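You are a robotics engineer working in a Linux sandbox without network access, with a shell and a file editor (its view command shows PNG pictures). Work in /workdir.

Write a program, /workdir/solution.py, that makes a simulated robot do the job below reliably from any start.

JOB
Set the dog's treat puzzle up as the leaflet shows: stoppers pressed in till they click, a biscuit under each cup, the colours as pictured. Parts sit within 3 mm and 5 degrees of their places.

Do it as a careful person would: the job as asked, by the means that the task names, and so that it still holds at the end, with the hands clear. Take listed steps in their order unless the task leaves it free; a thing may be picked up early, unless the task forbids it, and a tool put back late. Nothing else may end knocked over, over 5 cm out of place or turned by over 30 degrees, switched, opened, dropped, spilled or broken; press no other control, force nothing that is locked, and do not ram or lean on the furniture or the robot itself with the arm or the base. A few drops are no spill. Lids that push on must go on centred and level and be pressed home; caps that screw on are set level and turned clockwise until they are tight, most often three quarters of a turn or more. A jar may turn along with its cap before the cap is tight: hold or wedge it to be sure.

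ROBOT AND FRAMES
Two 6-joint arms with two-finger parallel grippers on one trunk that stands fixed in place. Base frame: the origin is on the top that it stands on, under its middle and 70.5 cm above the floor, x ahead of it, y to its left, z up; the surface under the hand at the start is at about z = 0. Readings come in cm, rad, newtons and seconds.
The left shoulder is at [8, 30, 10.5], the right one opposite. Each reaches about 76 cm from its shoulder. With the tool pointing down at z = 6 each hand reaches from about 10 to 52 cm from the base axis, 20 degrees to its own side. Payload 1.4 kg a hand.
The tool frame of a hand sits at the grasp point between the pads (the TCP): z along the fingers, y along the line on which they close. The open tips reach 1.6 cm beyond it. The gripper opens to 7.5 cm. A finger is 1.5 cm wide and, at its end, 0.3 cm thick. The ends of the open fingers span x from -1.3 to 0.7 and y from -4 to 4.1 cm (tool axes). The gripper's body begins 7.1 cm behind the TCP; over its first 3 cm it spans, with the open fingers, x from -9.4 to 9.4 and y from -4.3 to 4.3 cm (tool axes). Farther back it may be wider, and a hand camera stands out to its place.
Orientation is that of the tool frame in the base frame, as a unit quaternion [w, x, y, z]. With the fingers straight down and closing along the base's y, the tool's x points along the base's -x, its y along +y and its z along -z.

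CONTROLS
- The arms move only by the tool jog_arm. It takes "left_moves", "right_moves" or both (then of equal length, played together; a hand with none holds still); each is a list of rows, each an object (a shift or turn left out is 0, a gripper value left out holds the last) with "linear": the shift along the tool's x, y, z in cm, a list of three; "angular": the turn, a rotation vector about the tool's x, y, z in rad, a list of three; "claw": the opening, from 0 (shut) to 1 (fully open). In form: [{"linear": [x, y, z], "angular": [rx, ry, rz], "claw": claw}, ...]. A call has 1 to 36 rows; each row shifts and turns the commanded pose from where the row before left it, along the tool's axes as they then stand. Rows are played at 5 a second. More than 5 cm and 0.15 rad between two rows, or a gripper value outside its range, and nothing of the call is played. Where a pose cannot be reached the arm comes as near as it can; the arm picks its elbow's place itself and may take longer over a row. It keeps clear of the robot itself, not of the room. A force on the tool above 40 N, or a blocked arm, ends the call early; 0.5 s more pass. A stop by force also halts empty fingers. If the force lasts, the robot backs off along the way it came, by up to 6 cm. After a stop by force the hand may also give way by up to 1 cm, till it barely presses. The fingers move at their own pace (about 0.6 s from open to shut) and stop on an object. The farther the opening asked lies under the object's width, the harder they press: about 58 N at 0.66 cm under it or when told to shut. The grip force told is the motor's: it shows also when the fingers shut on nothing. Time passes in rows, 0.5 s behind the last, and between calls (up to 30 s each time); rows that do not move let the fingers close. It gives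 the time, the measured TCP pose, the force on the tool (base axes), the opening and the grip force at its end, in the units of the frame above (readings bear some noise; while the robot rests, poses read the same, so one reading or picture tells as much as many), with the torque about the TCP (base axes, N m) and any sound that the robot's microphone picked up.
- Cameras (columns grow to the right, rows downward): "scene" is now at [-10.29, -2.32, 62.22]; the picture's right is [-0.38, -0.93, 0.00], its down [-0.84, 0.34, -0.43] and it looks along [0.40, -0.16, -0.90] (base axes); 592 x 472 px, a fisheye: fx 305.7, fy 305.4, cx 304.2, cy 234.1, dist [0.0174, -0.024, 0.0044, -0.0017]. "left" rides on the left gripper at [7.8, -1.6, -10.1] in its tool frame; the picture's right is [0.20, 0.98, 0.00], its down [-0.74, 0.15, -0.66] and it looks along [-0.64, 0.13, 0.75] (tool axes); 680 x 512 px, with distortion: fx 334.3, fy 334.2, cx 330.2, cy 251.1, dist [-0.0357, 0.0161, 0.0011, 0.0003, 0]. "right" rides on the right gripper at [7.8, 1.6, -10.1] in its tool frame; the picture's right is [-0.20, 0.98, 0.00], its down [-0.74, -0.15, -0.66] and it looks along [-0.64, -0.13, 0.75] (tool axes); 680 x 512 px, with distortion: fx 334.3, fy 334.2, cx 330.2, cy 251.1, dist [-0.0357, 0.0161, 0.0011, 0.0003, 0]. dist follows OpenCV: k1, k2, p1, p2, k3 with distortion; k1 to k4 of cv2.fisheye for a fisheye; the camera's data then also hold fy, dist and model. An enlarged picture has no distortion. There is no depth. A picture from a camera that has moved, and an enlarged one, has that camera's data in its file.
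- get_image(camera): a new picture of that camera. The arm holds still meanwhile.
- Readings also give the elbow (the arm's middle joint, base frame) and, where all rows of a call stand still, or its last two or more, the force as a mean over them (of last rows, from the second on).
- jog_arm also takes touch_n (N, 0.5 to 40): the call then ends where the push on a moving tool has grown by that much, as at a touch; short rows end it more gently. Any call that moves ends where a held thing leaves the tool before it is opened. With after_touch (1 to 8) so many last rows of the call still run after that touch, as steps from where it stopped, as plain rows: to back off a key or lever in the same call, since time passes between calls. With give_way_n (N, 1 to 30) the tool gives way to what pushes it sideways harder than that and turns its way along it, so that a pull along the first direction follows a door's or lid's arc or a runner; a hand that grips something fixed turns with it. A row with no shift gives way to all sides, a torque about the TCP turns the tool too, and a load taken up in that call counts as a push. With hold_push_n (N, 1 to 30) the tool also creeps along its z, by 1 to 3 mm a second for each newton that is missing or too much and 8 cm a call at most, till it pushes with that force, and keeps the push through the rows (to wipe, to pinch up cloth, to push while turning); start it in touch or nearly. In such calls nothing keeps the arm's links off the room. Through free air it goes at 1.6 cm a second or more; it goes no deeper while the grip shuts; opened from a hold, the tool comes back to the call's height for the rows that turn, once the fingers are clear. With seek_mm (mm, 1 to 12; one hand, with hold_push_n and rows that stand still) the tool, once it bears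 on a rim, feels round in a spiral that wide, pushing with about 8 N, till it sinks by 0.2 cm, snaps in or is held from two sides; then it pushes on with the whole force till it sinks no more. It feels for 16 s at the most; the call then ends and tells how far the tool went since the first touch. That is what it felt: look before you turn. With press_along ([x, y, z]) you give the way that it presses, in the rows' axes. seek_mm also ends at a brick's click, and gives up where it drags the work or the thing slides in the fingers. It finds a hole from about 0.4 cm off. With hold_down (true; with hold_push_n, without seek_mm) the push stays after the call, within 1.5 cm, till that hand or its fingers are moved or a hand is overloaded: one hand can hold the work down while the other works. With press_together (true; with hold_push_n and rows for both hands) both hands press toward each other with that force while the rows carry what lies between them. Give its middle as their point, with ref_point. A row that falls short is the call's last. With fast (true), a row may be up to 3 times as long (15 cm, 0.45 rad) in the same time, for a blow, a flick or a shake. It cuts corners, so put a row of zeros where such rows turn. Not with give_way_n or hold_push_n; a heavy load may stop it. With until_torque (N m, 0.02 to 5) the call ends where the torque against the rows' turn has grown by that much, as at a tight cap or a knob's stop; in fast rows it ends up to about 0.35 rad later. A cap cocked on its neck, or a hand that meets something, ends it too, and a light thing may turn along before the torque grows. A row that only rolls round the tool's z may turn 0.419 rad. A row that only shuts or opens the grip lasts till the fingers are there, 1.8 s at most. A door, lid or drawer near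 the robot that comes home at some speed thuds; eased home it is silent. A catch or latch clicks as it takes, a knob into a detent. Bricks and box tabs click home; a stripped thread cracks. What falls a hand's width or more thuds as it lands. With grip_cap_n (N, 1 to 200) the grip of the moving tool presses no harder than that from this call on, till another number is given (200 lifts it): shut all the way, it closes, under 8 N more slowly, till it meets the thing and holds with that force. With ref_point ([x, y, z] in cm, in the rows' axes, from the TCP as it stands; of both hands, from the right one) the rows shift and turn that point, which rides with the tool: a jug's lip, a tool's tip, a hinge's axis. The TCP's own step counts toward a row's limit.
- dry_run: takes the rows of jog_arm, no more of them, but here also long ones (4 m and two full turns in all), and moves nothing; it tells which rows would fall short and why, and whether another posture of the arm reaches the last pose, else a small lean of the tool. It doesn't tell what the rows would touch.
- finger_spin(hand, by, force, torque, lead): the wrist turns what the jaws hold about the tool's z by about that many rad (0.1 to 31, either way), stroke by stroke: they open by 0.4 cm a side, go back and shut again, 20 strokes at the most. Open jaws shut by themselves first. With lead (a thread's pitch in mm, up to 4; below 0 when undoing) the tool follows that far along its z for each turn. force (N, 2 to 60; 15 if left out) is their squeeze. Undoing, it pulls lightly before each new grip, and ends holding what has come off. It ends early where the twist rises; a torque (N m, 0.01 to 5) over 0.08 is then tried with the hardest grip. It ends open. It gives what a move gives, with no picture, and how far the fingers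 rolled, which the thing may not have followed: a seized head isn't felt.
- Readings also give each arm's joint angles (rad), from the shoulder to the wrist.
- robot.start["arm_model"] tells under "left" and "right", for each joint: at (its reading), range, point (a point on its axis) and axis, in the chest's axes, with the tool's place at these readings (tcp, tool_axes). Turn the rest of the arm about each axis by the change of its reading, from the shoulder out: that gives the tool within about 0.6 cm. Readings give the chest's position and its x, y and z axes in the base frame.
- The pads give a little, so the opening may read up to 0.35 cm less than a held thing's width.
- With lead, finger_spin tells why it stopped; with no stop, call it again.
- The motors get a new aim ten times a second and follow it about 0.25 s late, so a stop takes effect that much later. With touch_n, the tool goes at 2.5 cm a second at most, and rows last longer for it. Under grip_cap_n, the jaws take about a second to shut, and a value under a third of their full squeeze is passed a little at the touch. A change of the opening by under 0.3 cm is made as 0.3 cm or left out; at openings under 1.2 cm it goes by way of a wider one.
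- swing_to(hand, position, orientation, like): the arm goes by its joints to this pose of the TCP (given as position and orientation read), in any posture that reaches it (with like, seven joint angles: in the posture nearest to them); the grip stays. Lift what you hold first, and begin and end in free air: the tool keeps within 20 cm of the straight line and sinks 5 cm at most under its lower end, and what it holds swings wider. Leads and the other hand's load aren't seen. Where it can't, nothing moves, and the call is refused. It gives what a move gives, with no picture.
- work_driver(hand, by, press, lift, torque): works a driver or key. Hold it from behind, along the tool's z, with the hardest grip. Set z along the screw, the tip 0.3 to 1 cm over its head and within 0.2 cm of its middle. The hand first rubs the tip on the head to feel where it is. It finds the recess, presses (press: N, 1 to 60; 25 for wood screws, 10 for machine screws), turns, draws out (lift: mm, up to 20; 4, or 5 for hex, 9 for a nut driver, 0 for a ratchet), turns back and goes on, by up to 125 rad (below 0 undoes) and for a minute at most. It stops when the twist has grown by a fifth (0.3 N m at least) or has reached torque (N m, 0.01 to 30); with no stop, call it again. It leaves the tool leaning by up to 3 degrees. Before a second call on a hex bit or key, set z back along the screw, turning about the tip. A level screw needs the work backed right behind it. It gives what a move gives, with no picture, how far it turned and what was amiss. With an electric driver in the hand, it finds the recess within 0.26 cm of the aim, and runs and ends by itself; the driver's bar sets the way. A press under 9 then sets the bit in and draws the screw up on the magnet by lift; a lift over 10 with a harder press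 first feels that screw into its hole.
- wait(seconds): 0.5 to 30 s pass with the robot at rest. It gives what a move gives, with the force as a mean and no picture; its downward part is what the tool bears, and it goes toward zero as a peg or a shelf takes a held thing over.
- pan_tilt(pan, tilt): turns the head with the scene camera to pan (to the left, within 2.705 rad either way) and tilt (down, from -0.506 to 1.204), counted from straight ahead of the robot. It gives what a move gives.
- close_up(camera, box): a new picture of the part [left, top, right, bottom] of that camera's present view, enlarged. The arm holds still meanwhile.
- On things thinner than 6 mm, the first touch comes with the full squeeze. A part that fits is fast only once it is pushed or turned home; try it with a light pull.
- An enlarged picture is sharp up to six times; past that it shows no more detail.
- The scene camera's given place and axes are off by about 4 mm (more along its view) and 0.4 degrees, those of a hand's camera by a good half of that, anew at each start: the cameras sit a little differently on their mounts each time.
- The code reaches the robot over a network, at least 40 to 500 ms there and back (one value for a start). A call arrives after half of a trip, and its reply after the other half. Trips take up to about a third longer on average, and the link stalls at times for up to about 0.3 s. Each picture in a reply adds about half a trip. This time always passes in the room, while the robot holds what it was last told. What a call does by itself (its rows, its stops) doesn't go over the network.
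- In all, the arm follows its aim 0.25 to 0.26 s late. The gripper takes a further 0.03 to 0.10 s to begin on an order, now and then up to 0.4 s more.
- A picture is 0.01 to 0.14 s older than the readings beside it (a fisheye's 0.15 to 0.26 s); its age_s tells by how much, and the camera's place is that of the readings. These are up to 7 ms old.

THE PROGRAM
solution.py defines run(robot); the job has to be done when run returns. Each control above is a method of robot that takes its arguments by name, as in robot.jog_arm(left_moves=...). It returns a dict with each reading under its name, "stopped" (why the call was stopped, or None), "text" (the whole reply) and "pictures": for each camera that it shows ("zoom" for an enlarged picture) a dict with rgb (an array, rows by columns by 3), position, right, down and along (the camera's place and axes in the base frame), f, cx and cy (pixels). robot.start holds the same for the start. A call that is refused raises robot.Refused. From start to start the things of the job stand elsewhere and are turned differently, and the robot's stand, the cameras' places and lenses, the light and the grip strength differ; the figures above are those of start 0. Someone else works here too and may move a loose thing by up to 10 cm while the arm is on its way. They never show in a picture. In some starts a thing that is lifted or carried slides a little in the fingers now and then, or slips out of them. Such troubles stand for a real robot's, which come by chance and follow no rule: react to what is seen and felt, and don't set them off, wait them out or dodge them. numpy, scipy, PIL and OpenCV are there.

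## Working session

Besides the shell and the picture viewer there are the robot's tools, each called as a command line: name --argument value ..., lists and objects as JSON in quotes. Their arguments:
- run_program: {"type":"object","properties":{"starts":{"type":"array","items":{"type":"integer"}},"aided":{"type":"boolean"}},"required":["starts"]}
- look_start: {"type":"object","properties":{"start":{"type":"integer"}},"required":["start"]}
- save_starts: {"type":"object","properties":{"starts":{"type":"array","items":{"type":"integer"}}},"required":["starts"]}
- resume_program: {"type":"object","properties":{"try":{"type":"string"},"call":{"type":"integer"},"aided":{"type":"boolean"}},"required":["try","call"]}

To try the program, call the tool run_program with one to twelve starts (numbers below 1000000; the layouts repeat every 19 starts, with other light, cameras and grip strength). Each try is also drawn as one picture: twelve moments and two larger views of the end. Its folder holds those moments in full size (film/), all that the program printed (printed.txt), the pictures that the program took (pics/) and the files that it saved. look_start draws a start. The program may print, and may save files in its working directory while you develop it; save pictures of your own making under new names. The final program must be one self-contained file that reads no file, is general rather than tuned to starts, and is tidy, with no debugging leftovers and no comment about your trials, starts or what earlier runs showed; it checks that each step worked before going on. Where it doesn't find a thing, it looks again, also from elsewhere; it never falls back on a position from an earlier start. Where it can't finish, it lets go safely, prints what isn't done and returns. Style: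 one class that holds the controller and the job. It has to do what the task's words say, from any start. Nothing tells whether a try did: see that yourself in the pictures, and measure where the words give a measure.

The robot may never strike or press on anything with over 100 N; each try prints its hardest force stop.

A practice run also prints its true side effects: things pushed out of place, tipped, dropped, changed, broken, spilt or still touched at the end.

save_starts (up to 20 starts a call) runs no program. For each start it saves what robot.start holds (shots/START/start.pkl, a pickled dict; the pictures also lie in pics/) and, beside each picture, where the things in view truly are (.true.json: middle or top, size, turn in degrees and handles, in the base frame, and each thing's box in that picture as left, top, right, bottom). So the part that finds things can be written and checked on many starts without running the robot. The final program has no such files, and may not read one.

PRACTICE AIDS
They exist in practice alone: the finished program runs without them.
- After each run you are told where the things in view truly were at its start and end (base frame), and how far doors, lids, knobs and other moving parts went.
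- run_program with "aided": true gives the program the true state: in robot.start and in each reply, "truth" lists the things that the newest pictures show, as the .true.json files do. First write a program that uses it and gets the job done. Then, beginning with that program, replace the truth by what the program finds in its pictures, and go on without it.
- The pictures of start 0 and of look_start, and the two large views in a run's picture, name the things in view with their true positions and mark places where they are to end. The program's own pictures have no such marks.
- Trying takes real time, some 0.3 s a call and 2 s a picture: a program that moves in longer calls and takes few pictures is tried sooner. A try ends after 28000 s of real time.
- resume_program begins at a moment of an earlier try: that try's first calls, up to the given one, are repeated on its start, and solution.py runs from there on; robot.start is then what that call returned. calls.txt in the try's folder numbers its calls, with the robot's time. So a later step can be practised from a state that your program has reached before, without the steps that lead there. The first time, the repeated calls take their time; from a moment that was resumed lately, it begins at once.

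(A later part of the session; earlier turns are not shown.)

```bash
cd /workdir && ls && wc -l src/* && cat build.sh && cat tmp/bis_head.py
```

```text
build.sh
dev.py
ed.py
kin.py
layouts.py
lg.sh
pics
refit.py
resume.py
runs
scene.py
shapefit.py
shots
show.py
sm.sh
solution.py
src
start0
tmp
util.py
view.py
vis.py
   573 src/a_geom.py
   198 src/b_parts.py
   211 src/c_arm.py
   773 src/d_job.py
   257 src/z_dev.py
  2012 total
#!/bin/sh
cd /workdir
cat src/a_geom.py src/b_parts.py src/c_arm.py src/d_job.py > tmp/core.py
if [ "$1" = final ]; then cp tmp/core.py solution.py; else cat tmp/core.py src/z_dev.py > solution.py; fi
python3 -m py_compile solution.py && wc -l solution.py; rm -rf __pycache__
import numpy as np
from scipy.spatial.transform import Rotation as R
class Bed:
    def __init__(s, robot, hand="left"):
        s.robot, s.h, s.r = robot, hand, robot.start
        s.p0, s.R0 = s.pose()
    def pose(s):
        return np.array(s.r[s.h + "_position"]), R.from_quat(np.roll(s.r[s.h + "_orientation"], -1))
    def jog(s, rows, **k):
        s.r = s.robot.jog_arm(**{s.h + "_moves": rows}, **k)
        if "crash" in s.r.get("heard", ""):
            print("CRASH")
            raise StopIteration
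    def go(s, *gaps, cap=200, show=True):
        s.jog([row for g in gaps for row in ({"claw": g / 7.5}, {})] + [{}], grip_cap_n=cap)
        if show: print("%.2f/%.1f" % (s.r[s.h + "_finger_gap"], s.r[s.h + "_gripper_force"]), end=" ")
    def to(s, shift=(0, 0, 0), turn=(0, 0, 0), n=3):
        """shift (tool axes) and turn (deg, tool axes, about the pads) from the first pose"""
        pad = np.array([-0.3, 0, 0.9])
        Rg = s.R0 * R.from_rotvec(np.radians(turn))
        pg = s.p0 + s.R0.apply(pad + shift) - Rg.apply(pad)
        for _ in range(n):
            p, Rn = s.pose()
            if np.linalg.norm(pg - p) < 0.08 and (Rn.inv() * Rg).magnitude() < 0.008: break
            s.jog([{"linear": Rn.inv().apply(pg - p).tolist(), "angular": (Rn.inv() * Rg).as_rotvec().tolist()}, {}])
        p, Rn = s.pose()
        print("\nat", s.R0.inv().apply(p + Rn.apply(pad) - s.p0 - s.R0.apply(pad)).round(2), np.degrees((s.R0.inv() * Rn).as_rotvec()).round(1), end=" ")
def run(robot):
    try: test(Bed(robot))
    except StopIteration: pass
```

```bash
cd /workdir && sed -n 1,420p src/d_job.py
```

```text
# ---------------------------------------------------------------- the job

SEEN, FOUND = 0.62, 0.66  # the clarity asked of a thing where it is expected, and elsewhere
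FELT, HELD = 2.5, 1.2  # N of grip
PATIENCE = 9  # setbacks in one step


class TreatPuzzle:
    """Moves the arms, keeps track of the parts and builds the puzzle.

    A step that goes wrong raises RuntimeError; `build` then clears the hands, looks again and repeats it.
    """

    def __init__(self, robot):
        self.robot = robot
        self.arms = [make_arm(robot.start, name) for name in ("left", "right")]
        self.head_mount = np.eye(4)
        self.board = self.leaflet = None
        self.trays, self.loose, self.placed, self.doubts, self.steps = [], [], [], [], []
        self.drop = None
        self.sure = self.clicked = False
        self.setbacks, self.chance = 0, np.random.default_rng(0)
        self.note(robot.start)

    # ------------------------------------------------------------ what stands where

    def things(self, *without):
        """Everything known that stands, as (shape, pose)."""
        items = [self.board, self.leaflet, *self.loose, *self.placed]
        items = [item for item in items if item and all(item is not other for other in without)]
        return [(item.kind, self.pose_of(item)) for item in items] + self.trays

    def pose_of(self, item):
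        return self.board.T @ item.seat if hasattr(item, "seat") else item.T

    def forget(self, item):
        self.loose = [other for other in self.loose if other is not item]
        self.placed = [other for other in self.placed if other is not item]

    def missing(self):
        """How many parts of each name are not known to be anywhere."""
        known = self.loose + self.placed + [arm.held for arm in self.arms if arm.held]
        return Counter(kind.name for kind in KIT) - Counter(item.kind.name for item in known)

    def room(self, arm, tool, hand):
        """The free distance round a hand and what it holds, even if that slides, and their lowest height."""
        bodies = [(hand, tool)]
        for depth in {0, max(0, slack(arm.held) - 1)} if arm.held else ():
            bodies.append((arm.held.kind, shift(z=-depth) @ tool @ arm.held.grip))
        obstacles = self.things() + ROBOT + ([] if arm.held else BOUNDS)
        return clearance(bodies, obstacles), min(lowest(body, T) for body, T in bodies)

    # ------------------------------------------------------------ moving

    def note(self, reply):
        """Takes over the readings and checks that the hands still have what they held."""
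        self.clicked |= "snap" in reply.get("heard", "")
        for arm in self.arms:
            joints = np.array(reply[arm.name + "_joint angles"])[arm.moving]
            arm.q = joints_at(arm, read_tool(reply, arm.name), joints)
            arm.gap, arm.squeeze = reply[arm.name + "_finger_gap"], reply[arm.name + "_gripper_force"]
        for arm in self.arms:
            if arm.held and not self.clicked and (arm.gap < arm.held.width - 0.8 or arm.squeeze < HELD):
                name, arm.held, self.drop = arm.held.kind.name, None, (arm, tool_at(arm)[:3, 3])
                raise RuntimeError(f"the {name} has slipped out of the fingers")

    def jog(self, arm, rows, **options):
        """Plays rows and returns the last reply; it ends early where the robot stops."""
        arm.parked = False
        for first in range(0, len(rows), 36):
            reply = self.robot.jog_arm(**{arm.name + "_moves": rows[first:first + 36]}, **options)
            self.note(reply)
            if reply["stopped"] or "out of reach" in reply["text"]:
                break
        return reply

    def move(self, arm, target, tolerance=0.3, pace=1.5, **options):
        """Moves the tool straight to a pose and tells whether nothing stopped it."""
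        for _ in range(3):
            path = glide(arm, arm.q, target, pace)
            if self.jog(arm, rows_along(arm, path), **options)["stopped"]:
                return False
            if distance(tool_at(arm), tool_at(arm, path[-1])) < tolerance:
                break
        return True

    def route(self, arm, goal, hand):
        """The joint paths up, across and down to a goal. Parts are carried as low as is safe."""
        floor = 2.5 if arm.held and self.sure and not self.missing() else 17
        best = -np.inf, None
        for height, skirts in product(range(6, 36, 3), (False, True) if arm.held else (False,)):
            up, down = (glide(arm, q, shift(z=max(0, height - tool_at(arm, q)[2, 3])) @ tool_at(arm, q), margin=0.11)
                        for q in (arm.q, goal))
            across = skirt(arm, up[-1], down[-1]) if skirts else sweep(up[-1], down[-1])
            rooms = np.array([self.room(arm, tool_at(arm, q), hand) for q in across[::2] + across[-1:]])
            spare = min(rooms[:, 0].min() - 1.8, rooms[:, 1].min() - floor)
            if spare > best[0] + 0.1 and np.abs(across[-1] - down[-1]).max() < 0.05:
                best = spare, (up, across, down[::-1])
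            if best[0] >= -0.1:
                break
        return best[1]

    def travel(self, arm, target, gap=None, descend=True):
        """Lifts the hand, takes it across and brings it down to a pose."""
        goal = solve(arm, target)
        for _ in range(3):
            up, across, down = self.route(arm, goal, gripper(max(arm.gap, gap or 0), arm.side))
            path = up + across + (down if descend else [])
            rows = rows_along(arm, path)
            if gap is not None:
                rows[len(rows) // 2]["claw"] = min(gap / 7.5, 1.0)
            reply = self.jog(arm, rows)
            if not reply["stopped"] and distance(tool_at(arm), tool_at(arm, path[-1])) < 3:
                return
            if "out of reach" not in reply["text"]:
                break
        raise RuntimeError(f"the {arm.name} arm was stopped on its way")

    def set_gap(self, arm, gap, **options):
        self.jog(arm, [{"claw": min(gap / 7.5, 1.0)}, {}, {}], **options)

    def rise(self, arm):
        """Lifts a hand straight up from among the things."""
        tool = tool_at(arm)
        if tool[2, 3] < 21:
            self.move(arm, shift(z=22 - tool[2, 3]) @ tool, tolerance=2)

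    def use(self, arm):
        """Parks the other arms out of this one's way; with None, all arms out of the head's view."""
        for other in self.arms:
            if other is not arm and not other.parked:
                yaw = 105 * other.side
                self.travel(other, tool_pose(carry(level(other.points[0] * [1, 1, 0], yaw), (42, 0, 27)), yaw, 34))
                other.parked = True

    # ------------------------------------------------------------ seeing

    def look(self, arm):
        view = make_view(self.robot.get_image(camera=arm.name)["pictures"][arm.name])
        arm.q = joints_at(arm, view.T @ inverse(arm.read_mount), arm.q - arm.offsets)
        view.T = tool_at(arm) @ arm.mount
        view.hiders = [(gripper(arm.gap + (0.7 if arm.held else 0), None), tool_at(arm))]
        return view

    def overview(self, point, width):
        """An enlarged picture from the head of the stretch of table round a point."""
        self.use(None)
        camera = make_view(self.robot.start["pictures"]["scene"])
        sight = np.asarray(point) - camera.T[:3, 3]
        down = np.arctan2(-sight[2], np.hypot(sight[0], sight[1]))
        self.note(self.robot.pan_tilt(pan=float(np.arctan2(sight[1], sight[0])), tilt=float(min(down, 1.2))))
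        half = camera.f[0] * np.arctan(width / 2 / np.linalg.norm(sight))
        box = np.r_[np.maximum(camera.centre - half, 0), np.minimum(camera.centre + half, camera.size)]
        view = make_view(self.robot.close_up(camera="scene", box=box.astype(int).tolist())["pictures"]["zoom"])
        view.T = view.T @ self.head_mount
        return view

    def look_at(self, arm, point):
        """Takes a picture of a place on the table with a hand's camera; after a setback from another side."""
        self.use(arm)
        base, point = arm.points[0] * [1, 1, 0], np.r_[point[:2], 0]
        yaw = bearing(arm, point) + self.chance.uniform(-1, 1) * min(45, 15 * self.whim())
        away = carry(level(point, yaw), (-9, 0, 0)) - base
        foot = base + unit(away) * max(np.linalg.norm(away), 17)
        for height in 21, 24, 27:
            target = tool_pose(foot + Z * height, yaw, 10)
            if self.room(arm, tool_at(arm, solve(arm, target)), gripper(7.5, arm.side))[0] > 2.5:
                break
        self.travel(arm, target, 7.5)
        return self.look(arm)

    @staticmethod
    def shows(view, kind, T, others, doubt=0.3):
        """Whether a picture leaves little doubt that a thing of this kind is at a pose."""
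        return clarity(view, kind, T, others, doubt) > FOUND and colour_match(view, kind, T, others) > 0.47

    def find_board(self):
        """Finds the board, which lies flat on the table and so also shows how the head's camera is off."""
        attitudes = [level((0, 0, 0), yaw) for yaw in range(-45, 46, 3)]
        for point in (28, -8, 0), (28, 12, 0), (28, -28, 0):
            view = self.overview(point, 50)
            for guess in search(view, BOARD, attitudes, table_places((10, 50), (-40, 30), 0, 0.65), 5):
                others = [(item.kind, guess @ item.seat) for item in self.placed]
                result = fit(view, BOARD, guess, (2, 2, 1, 0.4, 0.4, 5), 1.25, others, tries=3)
                if self.shows(view, BOARD, result.T, others, doubt=0.1):
                    self.board = SimpleNamespace(kind=BOARD, T=level((*result.T[:2, 3], 0), heading(result.T)))
                    self.head_mount = self.head_mount @ inverse(view.T) @ self.board.T @ inverse(result.T) @ view.T
                    return
        raise RuntimeError("the board is nowhere to be seen")

    def read_leaflet(self):
        """The cups in the order of the wells, as the leaflet's view from above has them."""
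        attitudes = [level((0, 0, 0), yaw) for yaw in range(-30, 31, 3)]
        disc, slips = (table_places((-size, size), (-size, size), 0, 0.25) @ PAGE for size in (0.6, 2.0))
        pictured = slips[:, None, None] + PICTURED_WELLS[:, None] + disc
        for point in (50, 15, 10), (50, -10, 10), (45, 30, 10), (50, 5, 5):
            view = self.overview(point, 62)
            guesses = search(view, LEAFLET, attitudes, table_places((25, 60), (-45, 45), 0, 1.0), 5)
            fits = [fit(view, LEAFLET, T, (2, 2, 0.3, 0.3, 0.3, 5), 2.0, tries=3) for T in guesses]
            for result in sorted(fits, key=lambda result: -result.score):
                if self.shows(view, LEAFLET, result.T, []):
                    self.leaflet = SimpleNamespace(kind=LEAFLET, T=result.T)
                    colours = np.median(sample(view.smooth, project(view, carry(result.T, pictured))), axis=2)
                    matches = [(resemblance(colours, [cup.printed for cup in order]).min(1).max(), order)
                               for order in permutations(CUPS)]
                    (match, order), (second, _) = sorted(matches, key=lambda match: -match[0])[:2]
                    if match > max(0.2, 1.5 * second):
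                        return order
        raise RuntimeError("the leaflet cannot be read")

    def find_trays(self, views):
        """Finds the trays; the one in which the uprights stand has a rack on their side."""
        self.trays, others, found = [], self.things(), []
        attitudes = [level((0, 0, 0), yaw) for yaw in range(-30, 31, 4)]
        for view in views:
            for guess in search(view, TRAY, attitudes, table_places((12, 45), (-60, 45), 0, 0.8), 3):
                T = fit(view, TRAY, guess, (1, 1, 0.2, 0.3, 0.3, 3), 1.0, others, tries=3).T
                found.append((clarity(view, TRAY, T, others, doubt=0.3), level((*T[:2, 3], 0), heading(T))))
        for clear, T in sorted(found, key=lambda entry: -entry[0]):
            if clear > FOUND and all(distance(T, other) > 20 for _, other in self.trays):
                uprights = [(inverse(T) @ item.T)[:2, 3] for item in self.loose if item.kind is UPRIGHT]
                sides = [np.sign(x) for x, y in uprights if abs(x) < 11 and abs(y) < 15]
                self.trays.append((RIM_WITH_RACK if sides else RIM, T @ turn(Z * np.pi * (sum(sides) < 0))))

    def has_room(self, kind, T):
        """Whether a part could be at a pose without taking another one's place."""
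        middle, things = shift(*kind.middle), self.things()
        gaps = [distance(T @ middle, place @ middle) for other, place in things if other is kind]
        return min(gaps, default=99) > max(2.4, kind.radius / 2) and clearance([(kind, T)], things, 0) > -0.95

    def spot(self, view, kind, others, fallen, area, count=1):
        """The poses at which a picture may show a loose part of a kind, of which there are so many."""
        places = table_places(*area, TRAY_FLOOR / 2, 1.3 * kind.grain)
        places[depth_in(BOARD.solids[0], carry(inverse(self.board.T), places + Z)) > 0, 2] = BOARD_TOP
        variants = 4 if fallen else 3 if kind.period == 180 else 1
        guesses = search(view, kind, attitudes_of(kind, fallen), places, (count + 5) * variants, variants)
        guesses += [self.board.T @ seat @ shift(z=height) for other, seat in self.undone()[:1]
                    for height in (0, kind.entry) if fallen and other is kind]
        poses = [fit_loose(view, kind, T, others, fallen, 0.75).T for T in guesses
                 if clearance([(kind, T)], [other for other in others if other[0] is not BOARD], 0) > -1]
        ranked = sorted(((clarity(view, kind, T, others, doubt=0.3), T) for T in poses), key=lambda entry: -entry[0])
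        poses = [T for clear, T in ranked[:count + 2] if clear > 0.5]
        poses += [T @ turn_about(kind.middle, Y * np.pi) for T in poses if fallen]
        poses = [fit_loose(view, kind, T, others, fallen, 0.5, rounds=3).T for T in poses]
        return [T for T in poses if self.shows(view, kind, T, others)]

    def collect(self, views, fallen, area=((6, 52), (-60, 50))):
        """Adds the missing parts that the pictures show; those that a closer look has belied count less."""
        for name, count in self.missing().items():
            kind, others, found = KINDS[name], self.things(), []
            for view in views:
                for T in self.spot(view, kind, others, fallen, area, count):
                    doubts = sum(1 + (angle(T, item.T) < 12) for item in self.doubts if distance(T, item.T) < 1.5)
                    found.append((agreement(views, kind, T, others) - 0.15 * doubts, T))
            for credit, T in sorted(found, key=lambda entry: -entry[0]):
                if credit > 0 and self.missing()[name] and self.has_room(kind, T):
                    self.loose.append(SimpleNamespace(kind=kind, T=T, fallen=fallen, views=list(views)))

    def track(self, view, item, reach, rounds=0):
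        """Measures a loose part again and tells whether it is still there."""
        kind, others = item.kind, self.things(item)
        result = fit_loose(view, kind, item.T, others, item.fallen, reach, rounds)
        poses = [result.T] if result.sight > 0.4 and clarity(view, kind, result.T, others) > SEEN else []
        if item.fallen:
            poses += self.spot(view, kind, others, True, round_about(carry(item.T, kind.middle), 3))
        if len(poses) > 1:
            item.views.append(view)
            poses.sort(key=lambda T: -agreement(item.views, kind, T, others))
        item.T = poses[0] if poses else item.T
        return bool(poses)

    def survey(self, fallen):
        """Checks the standing parts with the head, and looks for all others."""
        views = [self.overview(point, 48) for point in ((29, 23, 2), (29, -42, 4), (26, -9, 2))]
        self.loose = [item for item in self.loose
                      if not item.fallen and any(self.track(view, item, 0.75) for view in views)]
        if self.drop and self.missing():
            self.collect(views + [self.look_at(*self.drop)], fallen, round_about(self.drop[1], 13))
        self.collect(views, fallen)
        if len(self.trays) < 2:
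            self.find_trays(views)

    def hunt(self, fallen):
        """Looks with the hands' cameras, from one place after another, for the parts that are still missing."""
        left, right = self.arms
        places = [(right, 28, -42), (right, 22, -54), (right, 36, -12), (left, 28, 26), (left, 22, 2), (left, 26, 40),
                  (right, 44, -36), (right, 18, -16), (left, 38, 6)]
        for arm, *point in places:
            if self.missing():
                self.collect([self.look_at(arm, point)], fallen)

    def sight_board(self, arm, view, first):
        """Where a hand's picture has the board; at first the arm's errors may put it far from its place."""
        T = self.board.T
        if first:
            attitudes = [turn((np.array(step) - 1) * 4 * DEG) @ pose(T[:3, :3]) for step in np.ndindex(3, 3, 3)]
            places = T[:3, 3] + np.vstack([table_places((-4, 4), (-4, 4), z, 0.65) for z in (-1.5, 0, 1.5)])
            starts = search(view, BOARD, attitudes, places, 5)
            result = fit(view, BOARD, T, (2, 2, 2, 4, 4, 4), 1.2, starts=starts, tries=3)
        else:
            wrist = inverse(T) @ tool_at(arm) @ shift(z=-12)
            result = fit(view, BOARD, T, (1, 1, 1, 4, 4, 4), 1.2, pivot=wrist, tries=6)
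        if clarity(view, BOARD, result.T) > FOUND:
            return result.T
        if first:
            raise RuntimeError("the board is not where it was")
        return self.sight_board(arm, view, True)

    def calibrate(self, arm):
        """Finds the camera's place from the fingers, and the arm's errors from three views of the board."""
        self.use(arm)
        sightings = []
        for aside, roll, lean, height in (-4, 0, 16, 12), (10, 30, 35, 18), (6, 40, 5, 9):
            point = carry(self.board.T, (0, aside * arm.side, BOARD_TOP))
            target = tool_pose(point, bearing(arm, point) + roll * arm.side, lean) @ shift(z=-height)
            if sightings:
                self.jog(arm, rows_along(arm, sweep(arm.q, solve(arm, target))))
            else:
                self.travel(arm, target)
            view, tool = self.look(arm), tool_at(arm)
            if not sightings:
                bare = SimpleNamespace(**{**vars(view), "hiders": []})
                fingers = fit(bare, gripper(arm.gap, None), tool, (0.2, 0.2, 0.2, 0.1, 0.1, 0.1), 0.7, pivot=np.eye(4))
                arm.mount = inverse(fingers.T) @ view.T
                view.T = tool @ arm.mount
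            joints = arm.q - arm.offsets
            sightings.append((joints, self.board.T @ inverse(self.sight_board(arm, view, not sightings)) @ tool))
            arm.offsets, arm.base = fit_errors(arm, sightings)
            arm.q = joints + arm.offsets

    def measure_held(self, arm, view):
        """Measures how a part sits in the fingers, and looks along it whether it has slid."""
        item, kind, tool, others = arm.held, arm.held.kind, tool_at(arm), self.things()
        result = fit_held(view, kind, tool, [item.taken, item.grip], others)
        rolls = (0, -7, 7) if kind is BOTTLE else (0,)
        slid = best_of(fit_held(view, kind, tool, [item.grip @ level(-Z * depth, roll) for roll in rolls], others, True)
                       for depth in np.arange(0.5, slack(item) + 0.5, 0.6))
        if slid.score > result.score + 0.05 and clarity(view, kind, slid.T) > SEEN:
            grips = [inverse(tool) @ slid.T @ shift(x, 0, z) for x in (0, -0.4, 0.4) for z in (0, -0.3, 0.3)]
            result = fit_held(view, kind, tool, grips, others, True)
            item.taken = inverse(tool) @ result.T
        if clarity(view, kind, result.T, others) < SEEN:
            raise RuntimeError(f"the {kind.name} is not seen in the fingers")
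        item.grip = inverse(tool) @ result.T
        return result.T

    def measure_seat(self, view, kind, seat, hiders, reach=0.6):
        """Where a seat is now, from the board and the parts that it holds."""
        uprights = [item for item in self.placed if item.kind is UPRIGHT]
        others, model = self.things(self.board, *uprights) + hiders, board_with(uprights)
        board = fit(view, model, self.board.T, (0.5, 0.5, 0.3, 0.3, 0.3, 1.5), reach, others, tries=5)
        if clarity(view, model, board.T, others) < SEEN:
            raise RuntimeError("the board is not where it was")
        if kind is not STOPPER:
            self.board.T = board.T
            return board.T @ seat
        bottle = min((item for item in self.placed if item.kind is BOTTLE), key=lambda item: distance(item.seat, seat))
        others, spread = self.things(bottle) + hiders, (0.2, 0.3, 0.2, 0.7, 4, 1)
        result = fit(view, BOTTLE, board.T @ bottle.seat, spread, 0.6, others, pivot=np.eye(4), tries=3)
        if clarity(view, BOTTLE, result.T, others) > SEEN:
            bottle.hangs = inverse(board.T) @ result.T
        return board.T @ bottle.hangs @ inverse(bottle.seat) @ seat

    def misplaced(self, view, item):
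        """Whether a picture clearly shows that a part is not in its seat."""
        kind = item.kind
        goal = self.measure_seat(view, kind, item.seat, [] if kind is UPRIGHT else [(kind, self.pose_of(item))])
        others, spin = self.things(item), kind.period == 180
        snug = fit(view, kind, goal, (0.1, 0.1, 0.1, 1.5, 1.5, 0.1 + spin), 0.3, others, tries=3)
        free = fit(view, kind, goal, (0.6, 0.6, 0.6, 6, 6, 0.1 + 6 * spin), 0.9, others, tries=5)
        off = distance(goal @ shift(*kind.middle), free.T @ shift(*kind.middle)) > 0.35 or angle(goal, free.T) > 5
        absent = clarity(view, kind, snug.T, [other for other in others if other[0] is not BOARD]) < 0.45
        return snug.sight > 0.3 and (absent or off and free.score > snug.score + 0.15)

    def inspect(self):
        """Checks from the head that the parts are still in their seats, and takes back the steps of the others."""
        self.find_board()
        view = self.overview(carry(self.board.T, (0, 0, 6)), 36)
        for item in self.placed[::-1]:
            if self.misplaced(view, item):
                print(f"Setback: a {item.kind.name} is no longer in its place")
                self.forget(item)

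    # ------------------------------------------------------------ planning

    def whim(self):
        """A random cost, so that a step that has gone wrong is not tried in the same way each time."""
        return self.chance.uniform(0, 2 * self.setbacks)

    def strain(self, arm, tool, lift, margin):
        """How badly a pose suits an arm; infinite unless it reaches the pose and can lift the tool from it."""
        if abs(wrap(heading(tool) + 180 - bearing(arm, tool[:3, 3]))) > 115:
            return np.inf
        q, raised = solve(arm, tool, margin=margin), shift(z=lift) @ tool
        if not (reaches(arm, tool, q) and reaches(arm, raised, solve(arm, raised, q, margin))):
            return np.inf
        return ((q[4] - np.pi / 2) / 0.6) ** 2 + q[5] ** 2 + max(0, -tool[1, 3] * arm.side - 16)

    def best_turn(self, arm, kind, T, grasp, opening, lift, obstacles, strict=True):
        """The cost and the turn, of those that leave a part at T as it is, that suit the arm best."""
        hand, options = gripper(grasp.width + opening, arm.side), []
        for yaw in range(0, 360, kind.period):
            twist = turn(Z * yaw * DEG)
            tool = T @ twist @ grasp.T
            cost = self.strain(arm, tool, lift, 0.1 if strict else 0.04)
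            if kind is STOPPER and T[2, 3] > 10:
                cost += 6 * (tool[:3, 1] @ self.board.T[:3, 1]) ** 2
            options.append((cost, twist))
        best = np.inf, None
        for cost, twist in sorted(options, key=lambda option: option[0]):
            if cost < best[0]:
                room = clearance([(hand, T @ twist @ grasp.T)], obstacles + ROBOT, 2)
                if room > (0.25 if strict else -0.2):
                    best = min(best, (cost + 3 * (2 - room) ** 2, twist), key=lambda option: option[0])
        return best

    def free_spots(self, item):
        """The level places, with their costs, at which a part could be set down."""
```

```bash
cd /workdir && sed -n 420,773p src/d_job.py
```

```text
        """The level places, with their costs, at which a part could be set down."""
        spots, others = table_places((14, 47), (-53, 41), 0, 3), self.things(item) + ROBOT + BOUNDS
        for _, T in self.trays:
            spots[(np.abs(carry(inverse(T), spots)[:, :2]) < (11, 15)).all(1), 2] = TRAY_FLOOR
        spots = spots[(np.abs(carry(inverse(self.board.T), spots)[:, :2]) > (9.2, 12.5)).any(1)]
        rooms = [clearance([(PROBE, shift(*spot))], others, 6) for spot in spots]
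        return [(distance(item.T, shift(*spot)) / 15 - room, spot) for room, spot in zip(rooms, spots) if room > 0.5]

    def task_for(self, item, seat, margin=0.1):
        """What a plan goes by: the things round a part, the margin to them, free spots, and grasps that can seat it."""
        kind, goal, finishes = item.kind, self.board.T @ seat, []
        for arm, grasp in product(self.arms, kind.grasps):
            cost, _ = self.best_turn(arm, kind, goal, grasp, 0.8, kind.hover, self.things(item, self.board))
            finishes.append(SimpleNamespace(arm=arm, grasp=grasp, cost=cost + grasp.cost + self.whim()))
        return SimpleNamespace(kind=kind, others=self.things(item), margin=margin, finishes=cheapest(finishes),
                               spots=lru_cache(lambda: self.free_spots(item)))

    def plan_direct(self, task, T):
        """The arm and the grasp, if any, with which a standing part can both be taken and be put in its seat."""
        least, best = np.inf, None
        for finish in task.finishes if tilt(T) < 25 else ():
            if finish.cost < least:
                cost, twist = self.best_turn(finish.arm, task.kind, T, finish.grasp, OPENING, 1, task.others)
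                if finish.cost + cost < least:
                    grasp = SimpleNamespace(T=twist @ finish.grasp.T, width=finish.grasp.width, opening=OPENING,
                                            direct=True)
                    least, best = finish.cost + cost, (finish.arm, grasp)
        return best

    def can_take(self, arm, task, T, grasp):
        tool = T @ grasp.T
        shut, wide = (gripper(grasp.width + opening, arm.side) for opening in (0.4, grasp.opening))
        back = self.standoff(task.kind, T, tool)
        return (self.strain(arm, tool, 1, 0.08) < 12 and distance(tool_at(arm, solve(arm, back)), back) < 0.3
                and clearance([(shut, tool), (wide, tool)], [(task.kind, T)]) > 0.05
                and clearance([(wide, tool), (wide, back)], task.others + ROBOT) > task.margin)

    def landings(self, arm, task, grasp, release):
        """The places, handiest first, at which an arm can let go of a part in this way."""
        hand, places = gripper(grasp.width + 1, arm.side), []
        for (cost, spot), yaw in product(task.spots(), range(-100, 101, 25)):
            away = np.linalg.norm((spot - arm.points[0])[:2])
            place = level(spot, bearing(arm, spot) + yaw - heading(release.T @ grasp.T) - 180)
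            if 15 < away < 45:
                places.append(SimpleNamespace(T=place, cost=cost + abs(away - 28) / 4 + self.chance.uniform(0, 3)))
        for place in cheapest(places)[:250]:
            tool = place.T @ release.T @ grasp.T
            bodies = [(task.kind, place.T @ release.rest), (hand, tool), (hand, tool @ shift(z=-4))]
            if self.strain(arm, tool, 2, 0.08) < 12 and clearance(bodies, task.others + ROBOT + BOUNDS, 1) > 0.9:
                yield place.T

    def plan_landing(self, arm, task, grasp, detours):
        """The poses, if any, in which to let go of a part and in which it then rests, with so many detours to go.

        With more than one to go, it is enough that the part gets into the open.
        """
        for release in releases(task.kind, grasp, arm.side):
            for place in islice(self.landings(arm, task, grasp, release), 8 if detours else 15 * release.stands):
                if detours > 1 or self.plan_way(task, place @ release.rest, detours):
                    return place @ release.T, place @ release.rest
        return None

    def plan_way(self, task, T, detours):
        """The arm and the grasp, if any, by which a part gets to its seat if it is set down so often on the way."""
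        if not detours:
            return self.plan_direct(task, T)
        options = []
        for arm in self.arms:
            for grasp in holds_on(task.kind, T, arm.side):
                for release in releases(task.kind, grasp, arm.side)[:1]:
                    if detours > 1 or release.stands:
                        cost = grasp.cost + release.cost + abs(arm.points[0, 1] - T[1, 3]) / 30 + self.whim() / 2
                        options.append(SimpleNamespace(arm=arm, grasp=grasp, cost=cost))
        ways = ((way.arm, way.grasp) for way in cheapest(options) if self.can_take(way.arm, task, T, way.grasp))
        return next((way for way in islice(ways, 4) if self.plan_landing(way[0], task, way[1], detours - 1)), None)

    def plan(self, items, seat):
        """One of the parts, with the arm and the grasp for it; it may first have to be freed and stood up."""
        items = sorted(items, key=lambda item: (not item.fallen, distance(item.T, self.board.T @ seat)))
        for margin, item in product((0.1, -0.1, -0.3), items):
            task = self.task_for(item, seat, margin)
            for detours in range(4):
                way = self.plan_way(task, item.T, detours)
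                if way:
                    return item, *way
        raise RuntimeError(f"neither arm can take the {items[0].kind.name}")

    # ------------------------------------------------------------ handling

    @staticmethod
    def standoff(kind, T, tool):
        """The pose, drawn back along the fingers, at which their tips are well above the part."""
        top = carry(T, kind.points)[:, 2].max()
        return tool @ shift(z=-(top + 4.5 - tool[2, 3]) / max(-tool[2, 2], 0.75))

    def approach(self, kind, seat):
        """Brings a hand over a loose part, and follows the part if someone has moved it."""
        for _ in range(5):
            items = [item for item in self.loose if item.kind is kind]
            if not items:
                break
            item, arm, grasp = self.plan(items, seat)
            self.use(arm)
            self.travel(arm, self.standoff(kind, item.T, item.T @ grasp.T), grasp.width + grasp.opening)
            planned, view = item.T, self.look(arm)
            if not self.track(view, item, 1.2, rounds=3):
                self.forget(item)
                self.doubts.append(item)
                self.collect([view], item.fallen, round_about(carry(planned, kind.middle), 13))
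                if len(items) > sum(other.kind is kind for other in self.loose):
                    break
            elif distance(planned, item.T) < 2 and angle(planned, item.T) < 12:
                return arm, item, grasp
        raise RuntimeError(f"no {kind.name} is to be seen where one was expected")

    def close_on(self, arm, kind, width):
        """Shuts the fingers on a part.

        Even a capped grip meets a thing with a jolt. So the fingers take only their smallest step onto a
        brittle part, aimed a millimetre past where they last got to, till they feel it.
        """
        if kind.force:
            self.set_gap(arm, 0, grip_cap_n=kind.force)
            return
        for _ in range(4):
            rows = [row for spare in (1.1, 0.3, 0) for row in ({"claw": (width + spare) / 7.5}, {})]
            self.jog(arm, rows + [{}], grip_cap_n=200)
            if arm.squeeze > FELT:
                return
            width = round(arm.gap - 0.08, 1)

    def take(self, arm, item, grasp):
        kind = item.kind
        self.move(arm, self.standoff(kind, item.T, item.T @ grasp.T), 0.5)
        self.move(arm, item.T @ grasp.T @ shift(z=-1.8), 0.5, touch_n=12)
        view, others = self.look(arm), self.things(item)
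        result = fit_resting(view, kind, item.T, others, 0.5)
        if result.sight > 0.4 and clarity(view, kind, result.T, others) > SEEN and distance(item.T, result.T) < 1:
            item.T = result.T
        elif not item.fallen:
            raise RuntimeError(f"the {kind.name} has moved")
        self.move(arm, item.T @ grasp.T, 0.15, touch_n=10)
        self.close_on(arm, kind, grasp.width)
        if abs(arm.gap - grasp.width) > 0.6 or arm.squeeze < HELD:
            self.doubts.append(item)
            raise RuntimeError(f"the fingers missed the {kind.name}")
        self.forget(item)
        grip = inverse(tool_at(arm)) @ item.T
        item.taken = item.grip = shift(y=-carry(grip, carry(grasp.T, PAD))[1]) @ grip
        item.width, arm.held = grasp.width, item
        self.move(arm, shift(z=3) @ tool_at(arm), 1.0, pace=1.0)
        self.measure_held(arm, self.look(arm))

    def let_go(self, arm, opening):
        width, arm.held, self.clicked = arm.held.width, None, False
        self.set_gap(arm, width + opening)

    def landing(self, arm):
        """The poses in which the held part is to be let go and will rest; at worst where it was taken from."""
        item = arm.held
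        task, grasp = self.task_for(item, self.undone()[0][1]), SimpleNamespace(T=inverse(item.grip), width=item.width)
        landings = (self.plan_landing(arm, task, grasp, detours) for detours in range(3))
        return next(filter(None, landings), (item.T, item.T))

    def set_down(self, arm):
        """Sets the held part down at a free spot, standing if the grip allows it."""
        item = arm.held
        goal, rest = self.landing(arm)
        self.travel(arm, shift(z=2 + slack(item)) @ goal @ inverse(item.grip))
        with suppress(RuntimeError):
            self.measure_held(arm, self.look(arm))
        self.bring(arm, goal, 1.2, touch_n=10)
        self.move(arm, shift(z=-0.35) @ goal @ inverse(item.grip), 0.25, pace=0.5, touch_n=6)
        self.let_go(arm, 1.0)
        self.set_gap(arm, item.width + OPENING)
        self.move(arm, tool_at(arm) @ shift(z=-4), 1.5)
        self.loose.append(SimpleNamespace(kind=item.kind, T=rest, fallen=True, views=[]))
        self.drop = arm, goal[:3, 3]

    def measure(self, arm, seat):
        """The poses of the held part and of its seat, from one picture."""
        view = self.look(arm)
        held = self.measure_held(arm, view)
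        return held, self.measure_seat(view, arm.held.kind, seat, [(arm.held.kind, held)])

    def bring(self, arm, goal, height, **options):
        """Moves the held part, in one go, to a height straight above a pose."""
        return self.move(arm, shift(z=height) @ goal @ inverse(arm.held.grip), np.inf, **options)

    @staticmethod
    def offset(arm, goal):
        """How far the held part is beside a pose and above it."""
        x, y, z = (tool_at(arm) @ arm.held.grip - goal)[:3, 3]
        return np.hypot(x, y), z

    def align(self, arm, seat):
        """Brings the held part just above its seat and returns the seat's pose.

        Coming down in small steps keeps the joints' friction on one side, so that corrections take effect.
        """
        entry = arm.held.kind.entry
        for _ in range(5):
            held, goal = self.measure(arm, seat)
            beside, above = self.offset(arm, goal)
            if beside < 0.4 and above < entry + 1.5 and angle(held, goal) < 2:
                break
            self.bring(arm, goal, entry + 1.0)
        for _ in range(8):
            beside, above = self.offset(arm, goal)
            if beside < 0.08 and above < entry + 0.55:
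                break
            self.bring(arm, goal, max(above - 0.5, min(above, entry + 0.35), entry + 0.15))
        return goal

    def press(self, arm, goal):
        """Pushes the held part ever harder till it is home or clicks, and takes the push off again.

        The uprights lean over under the least sideways force, so the push has to be truly vertical.
        """
        def is_home(margin):
            return self.clicked if kind is STOPPER else self.offset(arm, goal)[1] < margin

        kind, force, self.clicked = arm.held.kind, 0, False
        path = glide(arm, arm.q, goal @ inverse(arm.held.grip), 0.4)
        rest, step = path[-1], yielding(arm, path[-1], goal[:3, 3])
        reply = self.jog(arm, rows_along(arm, path), **({} if kind is STOPPER else {"touch_n": 6}))
        while force < kind.push and not is_home(0.15) and not reply["stopped"]:
            reply = self.jog(arm, rows_along(arm, [rest + step * (force + more) for more in range(5)]))
            force += 4
        home = is_home(0.5 if kind is BISCUIT else 0.27)
        if force:
            self.jog(arm, rows_along(arm, [rest + step * less for less in range(force, -1, -2)]))
        return home or is_home(0.15)

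    def lower(self, arm, seat):
        """Lowers the held part into its seat and tells whether it has gone home."""
        goal = self.align(arm, seat)
        if self.press(arm, goal):
            return True
        self.move(arm, shift(z=arm.held.kind.entry + 1.2 - self.offset(arm, goal)[1]) @ tool_at(arm), 0.5)
        return False

    def put(self, arm, seat):
        """Carries the held part to its seat, puts it in and checks that it stays there."""
        item, kind, goal = arm.held, arm.held.kind, self.board.T @ seat
        grasp = SimpleNamespace(T=inverse(item.grip), width=item.width)
        _, twist = self.best_turn(arm, kind, goal, grasp, 0.8, kind.hover, self.things(self.board), False)
        if twist is None:
            raise RuntimeError(f"the {kind.name} has turned in the fingers")
        self.travel(arm, shift(z=kind.hover) @ goal @ twist @ grasp.T, descend=False)
        view = self.look(arm)
        held = self.measure_held(arm, view)
        if in_sight(view, carry(self.board.T, BOARD.points), [(kind, held)]).mean() > 0.15:
            goal = self.measure_seat(view, kind, seat, [(kind, held)], 1.2)
        self.travel(arm, shift(z=kind.hover) @ goal @ twist @ inverse(item.grip))
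        if not any(self.lower(arm, seat @ twist @ shift(x=aside)) for aside in (0, 0, 0.2, -0.2, 0)):
            raise RuntimeError(f"the {kind.name} does not go in")
        self.placed.append(SimpleNamespace(kind=kind, seat=seat, hangs=seat))
        self.drop = arm, goal[:3, 3]
        self.let_go(arm, 0.8)
        self.move(arm, self.standoff(kind, self.board.T @ seat, tool_at(arm)), 1.5)
        if self.misplaced(self.look(arm), self.placed[-1]):
            raise RuntimeError(f"the {kind.name} may not have stayed in its place")

    # ------------------------------------------------------------ the steps

    def prepare(self):
        """Reads the leaflet, finds everything and calibrates the arms."""
        for arm in self.arms:
            self.rise(arm)
        self.find_board()
        cups = self.read_leaflet()
        self.steps = [(UPRIGHT, seat) for seat in MORTISES] + [(BOTTLE, seat) for seat in CRADLES]
        self.steps += [(STOPPER, seat @ MOUTH) for seat in CRADLES] + [(BISCUIT, seat) for seat in HOLLOWS[::-1]]
        self.steps += list(zip(cups, WELLS))[::-1]
        self.survey(False)
        for _ in range(3):
            before = self.board.T
            try:
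                for arm in self.arms:
                    self.calibrate(arm)
            except RuntimeError as setback:
                print(f"Setback: {setback}")
                before = None
            self.find_board()
            if before is not None and distance(before, self.board.T) < 0.3 and angle(before, self.board.T) < 1:
                self.hunt(False)
                self.sure = True
                return
        raise RuntimeError("the arms could not be calibrated")

    def undone(self):
        return [(kind, seat) for kind, seat in self.steps if not any(item.seat is seat for item in self.placed)]

    def clear_hands(self):
        for arm in self.arms:
            if arm.held:
                self.set_down(arm)
            elif not arm.parked:
                self.set_gap(arm, arm.gap + 1)
                self.rise(arm)
        self.use(None)

    def recover(self):
        """Gets the hands clear and finds everything anew."""
        self.clear_hands()
        self.inspect()
        self.survey(True)
        self.hunt(True)
        self.sure = True

    def advance(self):
        """Does the next step or, where its part cannot be taken straight to its seat, makes a detour with it."""
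        kind, seat = self.undone()[0]
        arm, item, grasp = self.approach(kind, seat)
        self.take(arm, item, grasp)
        if grasp.direct:
            self.put(arm, seat)
            self.setbacks, self.doubts, self.drop = 0, [], None
        else:
            self.set_down(arm)

    def build(self):
        self.prepare()
        for _ in range(len(self.steps) + 5 * PATIENCE):
            try:
                if not self.sure:
                    self.recover()
                elif not self.undone():
                    self.inspect()
                if not self.undone():
                    return
                self.advance()
            except (RuntimeError, self.robot.Refused) as setback:
                print(f"Setback: {setback}")
                self.sure = False
                self.setbacks += 1
                if self.setbacks == PATIENCE:
                    break
        raise RuntimeError("too many setbacks")

    def run(self):
        try:
            self.build()
            print("The puzzle is set up.")
        except (RuntimeError, self.robot.Refused) as reason:
            with suppress(RuntimeError, self.robot.Refused):
                self.clear_hands()
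            names = [kind.name for kind, _ in self.undone()] if self.steps else ["all parts"]
            print(f"Given up: {reason}. Not in place: {', '.join(names) or 'nothing that is known'}.")


def run(robot):
    TreatPuzzle(robot).run()
```

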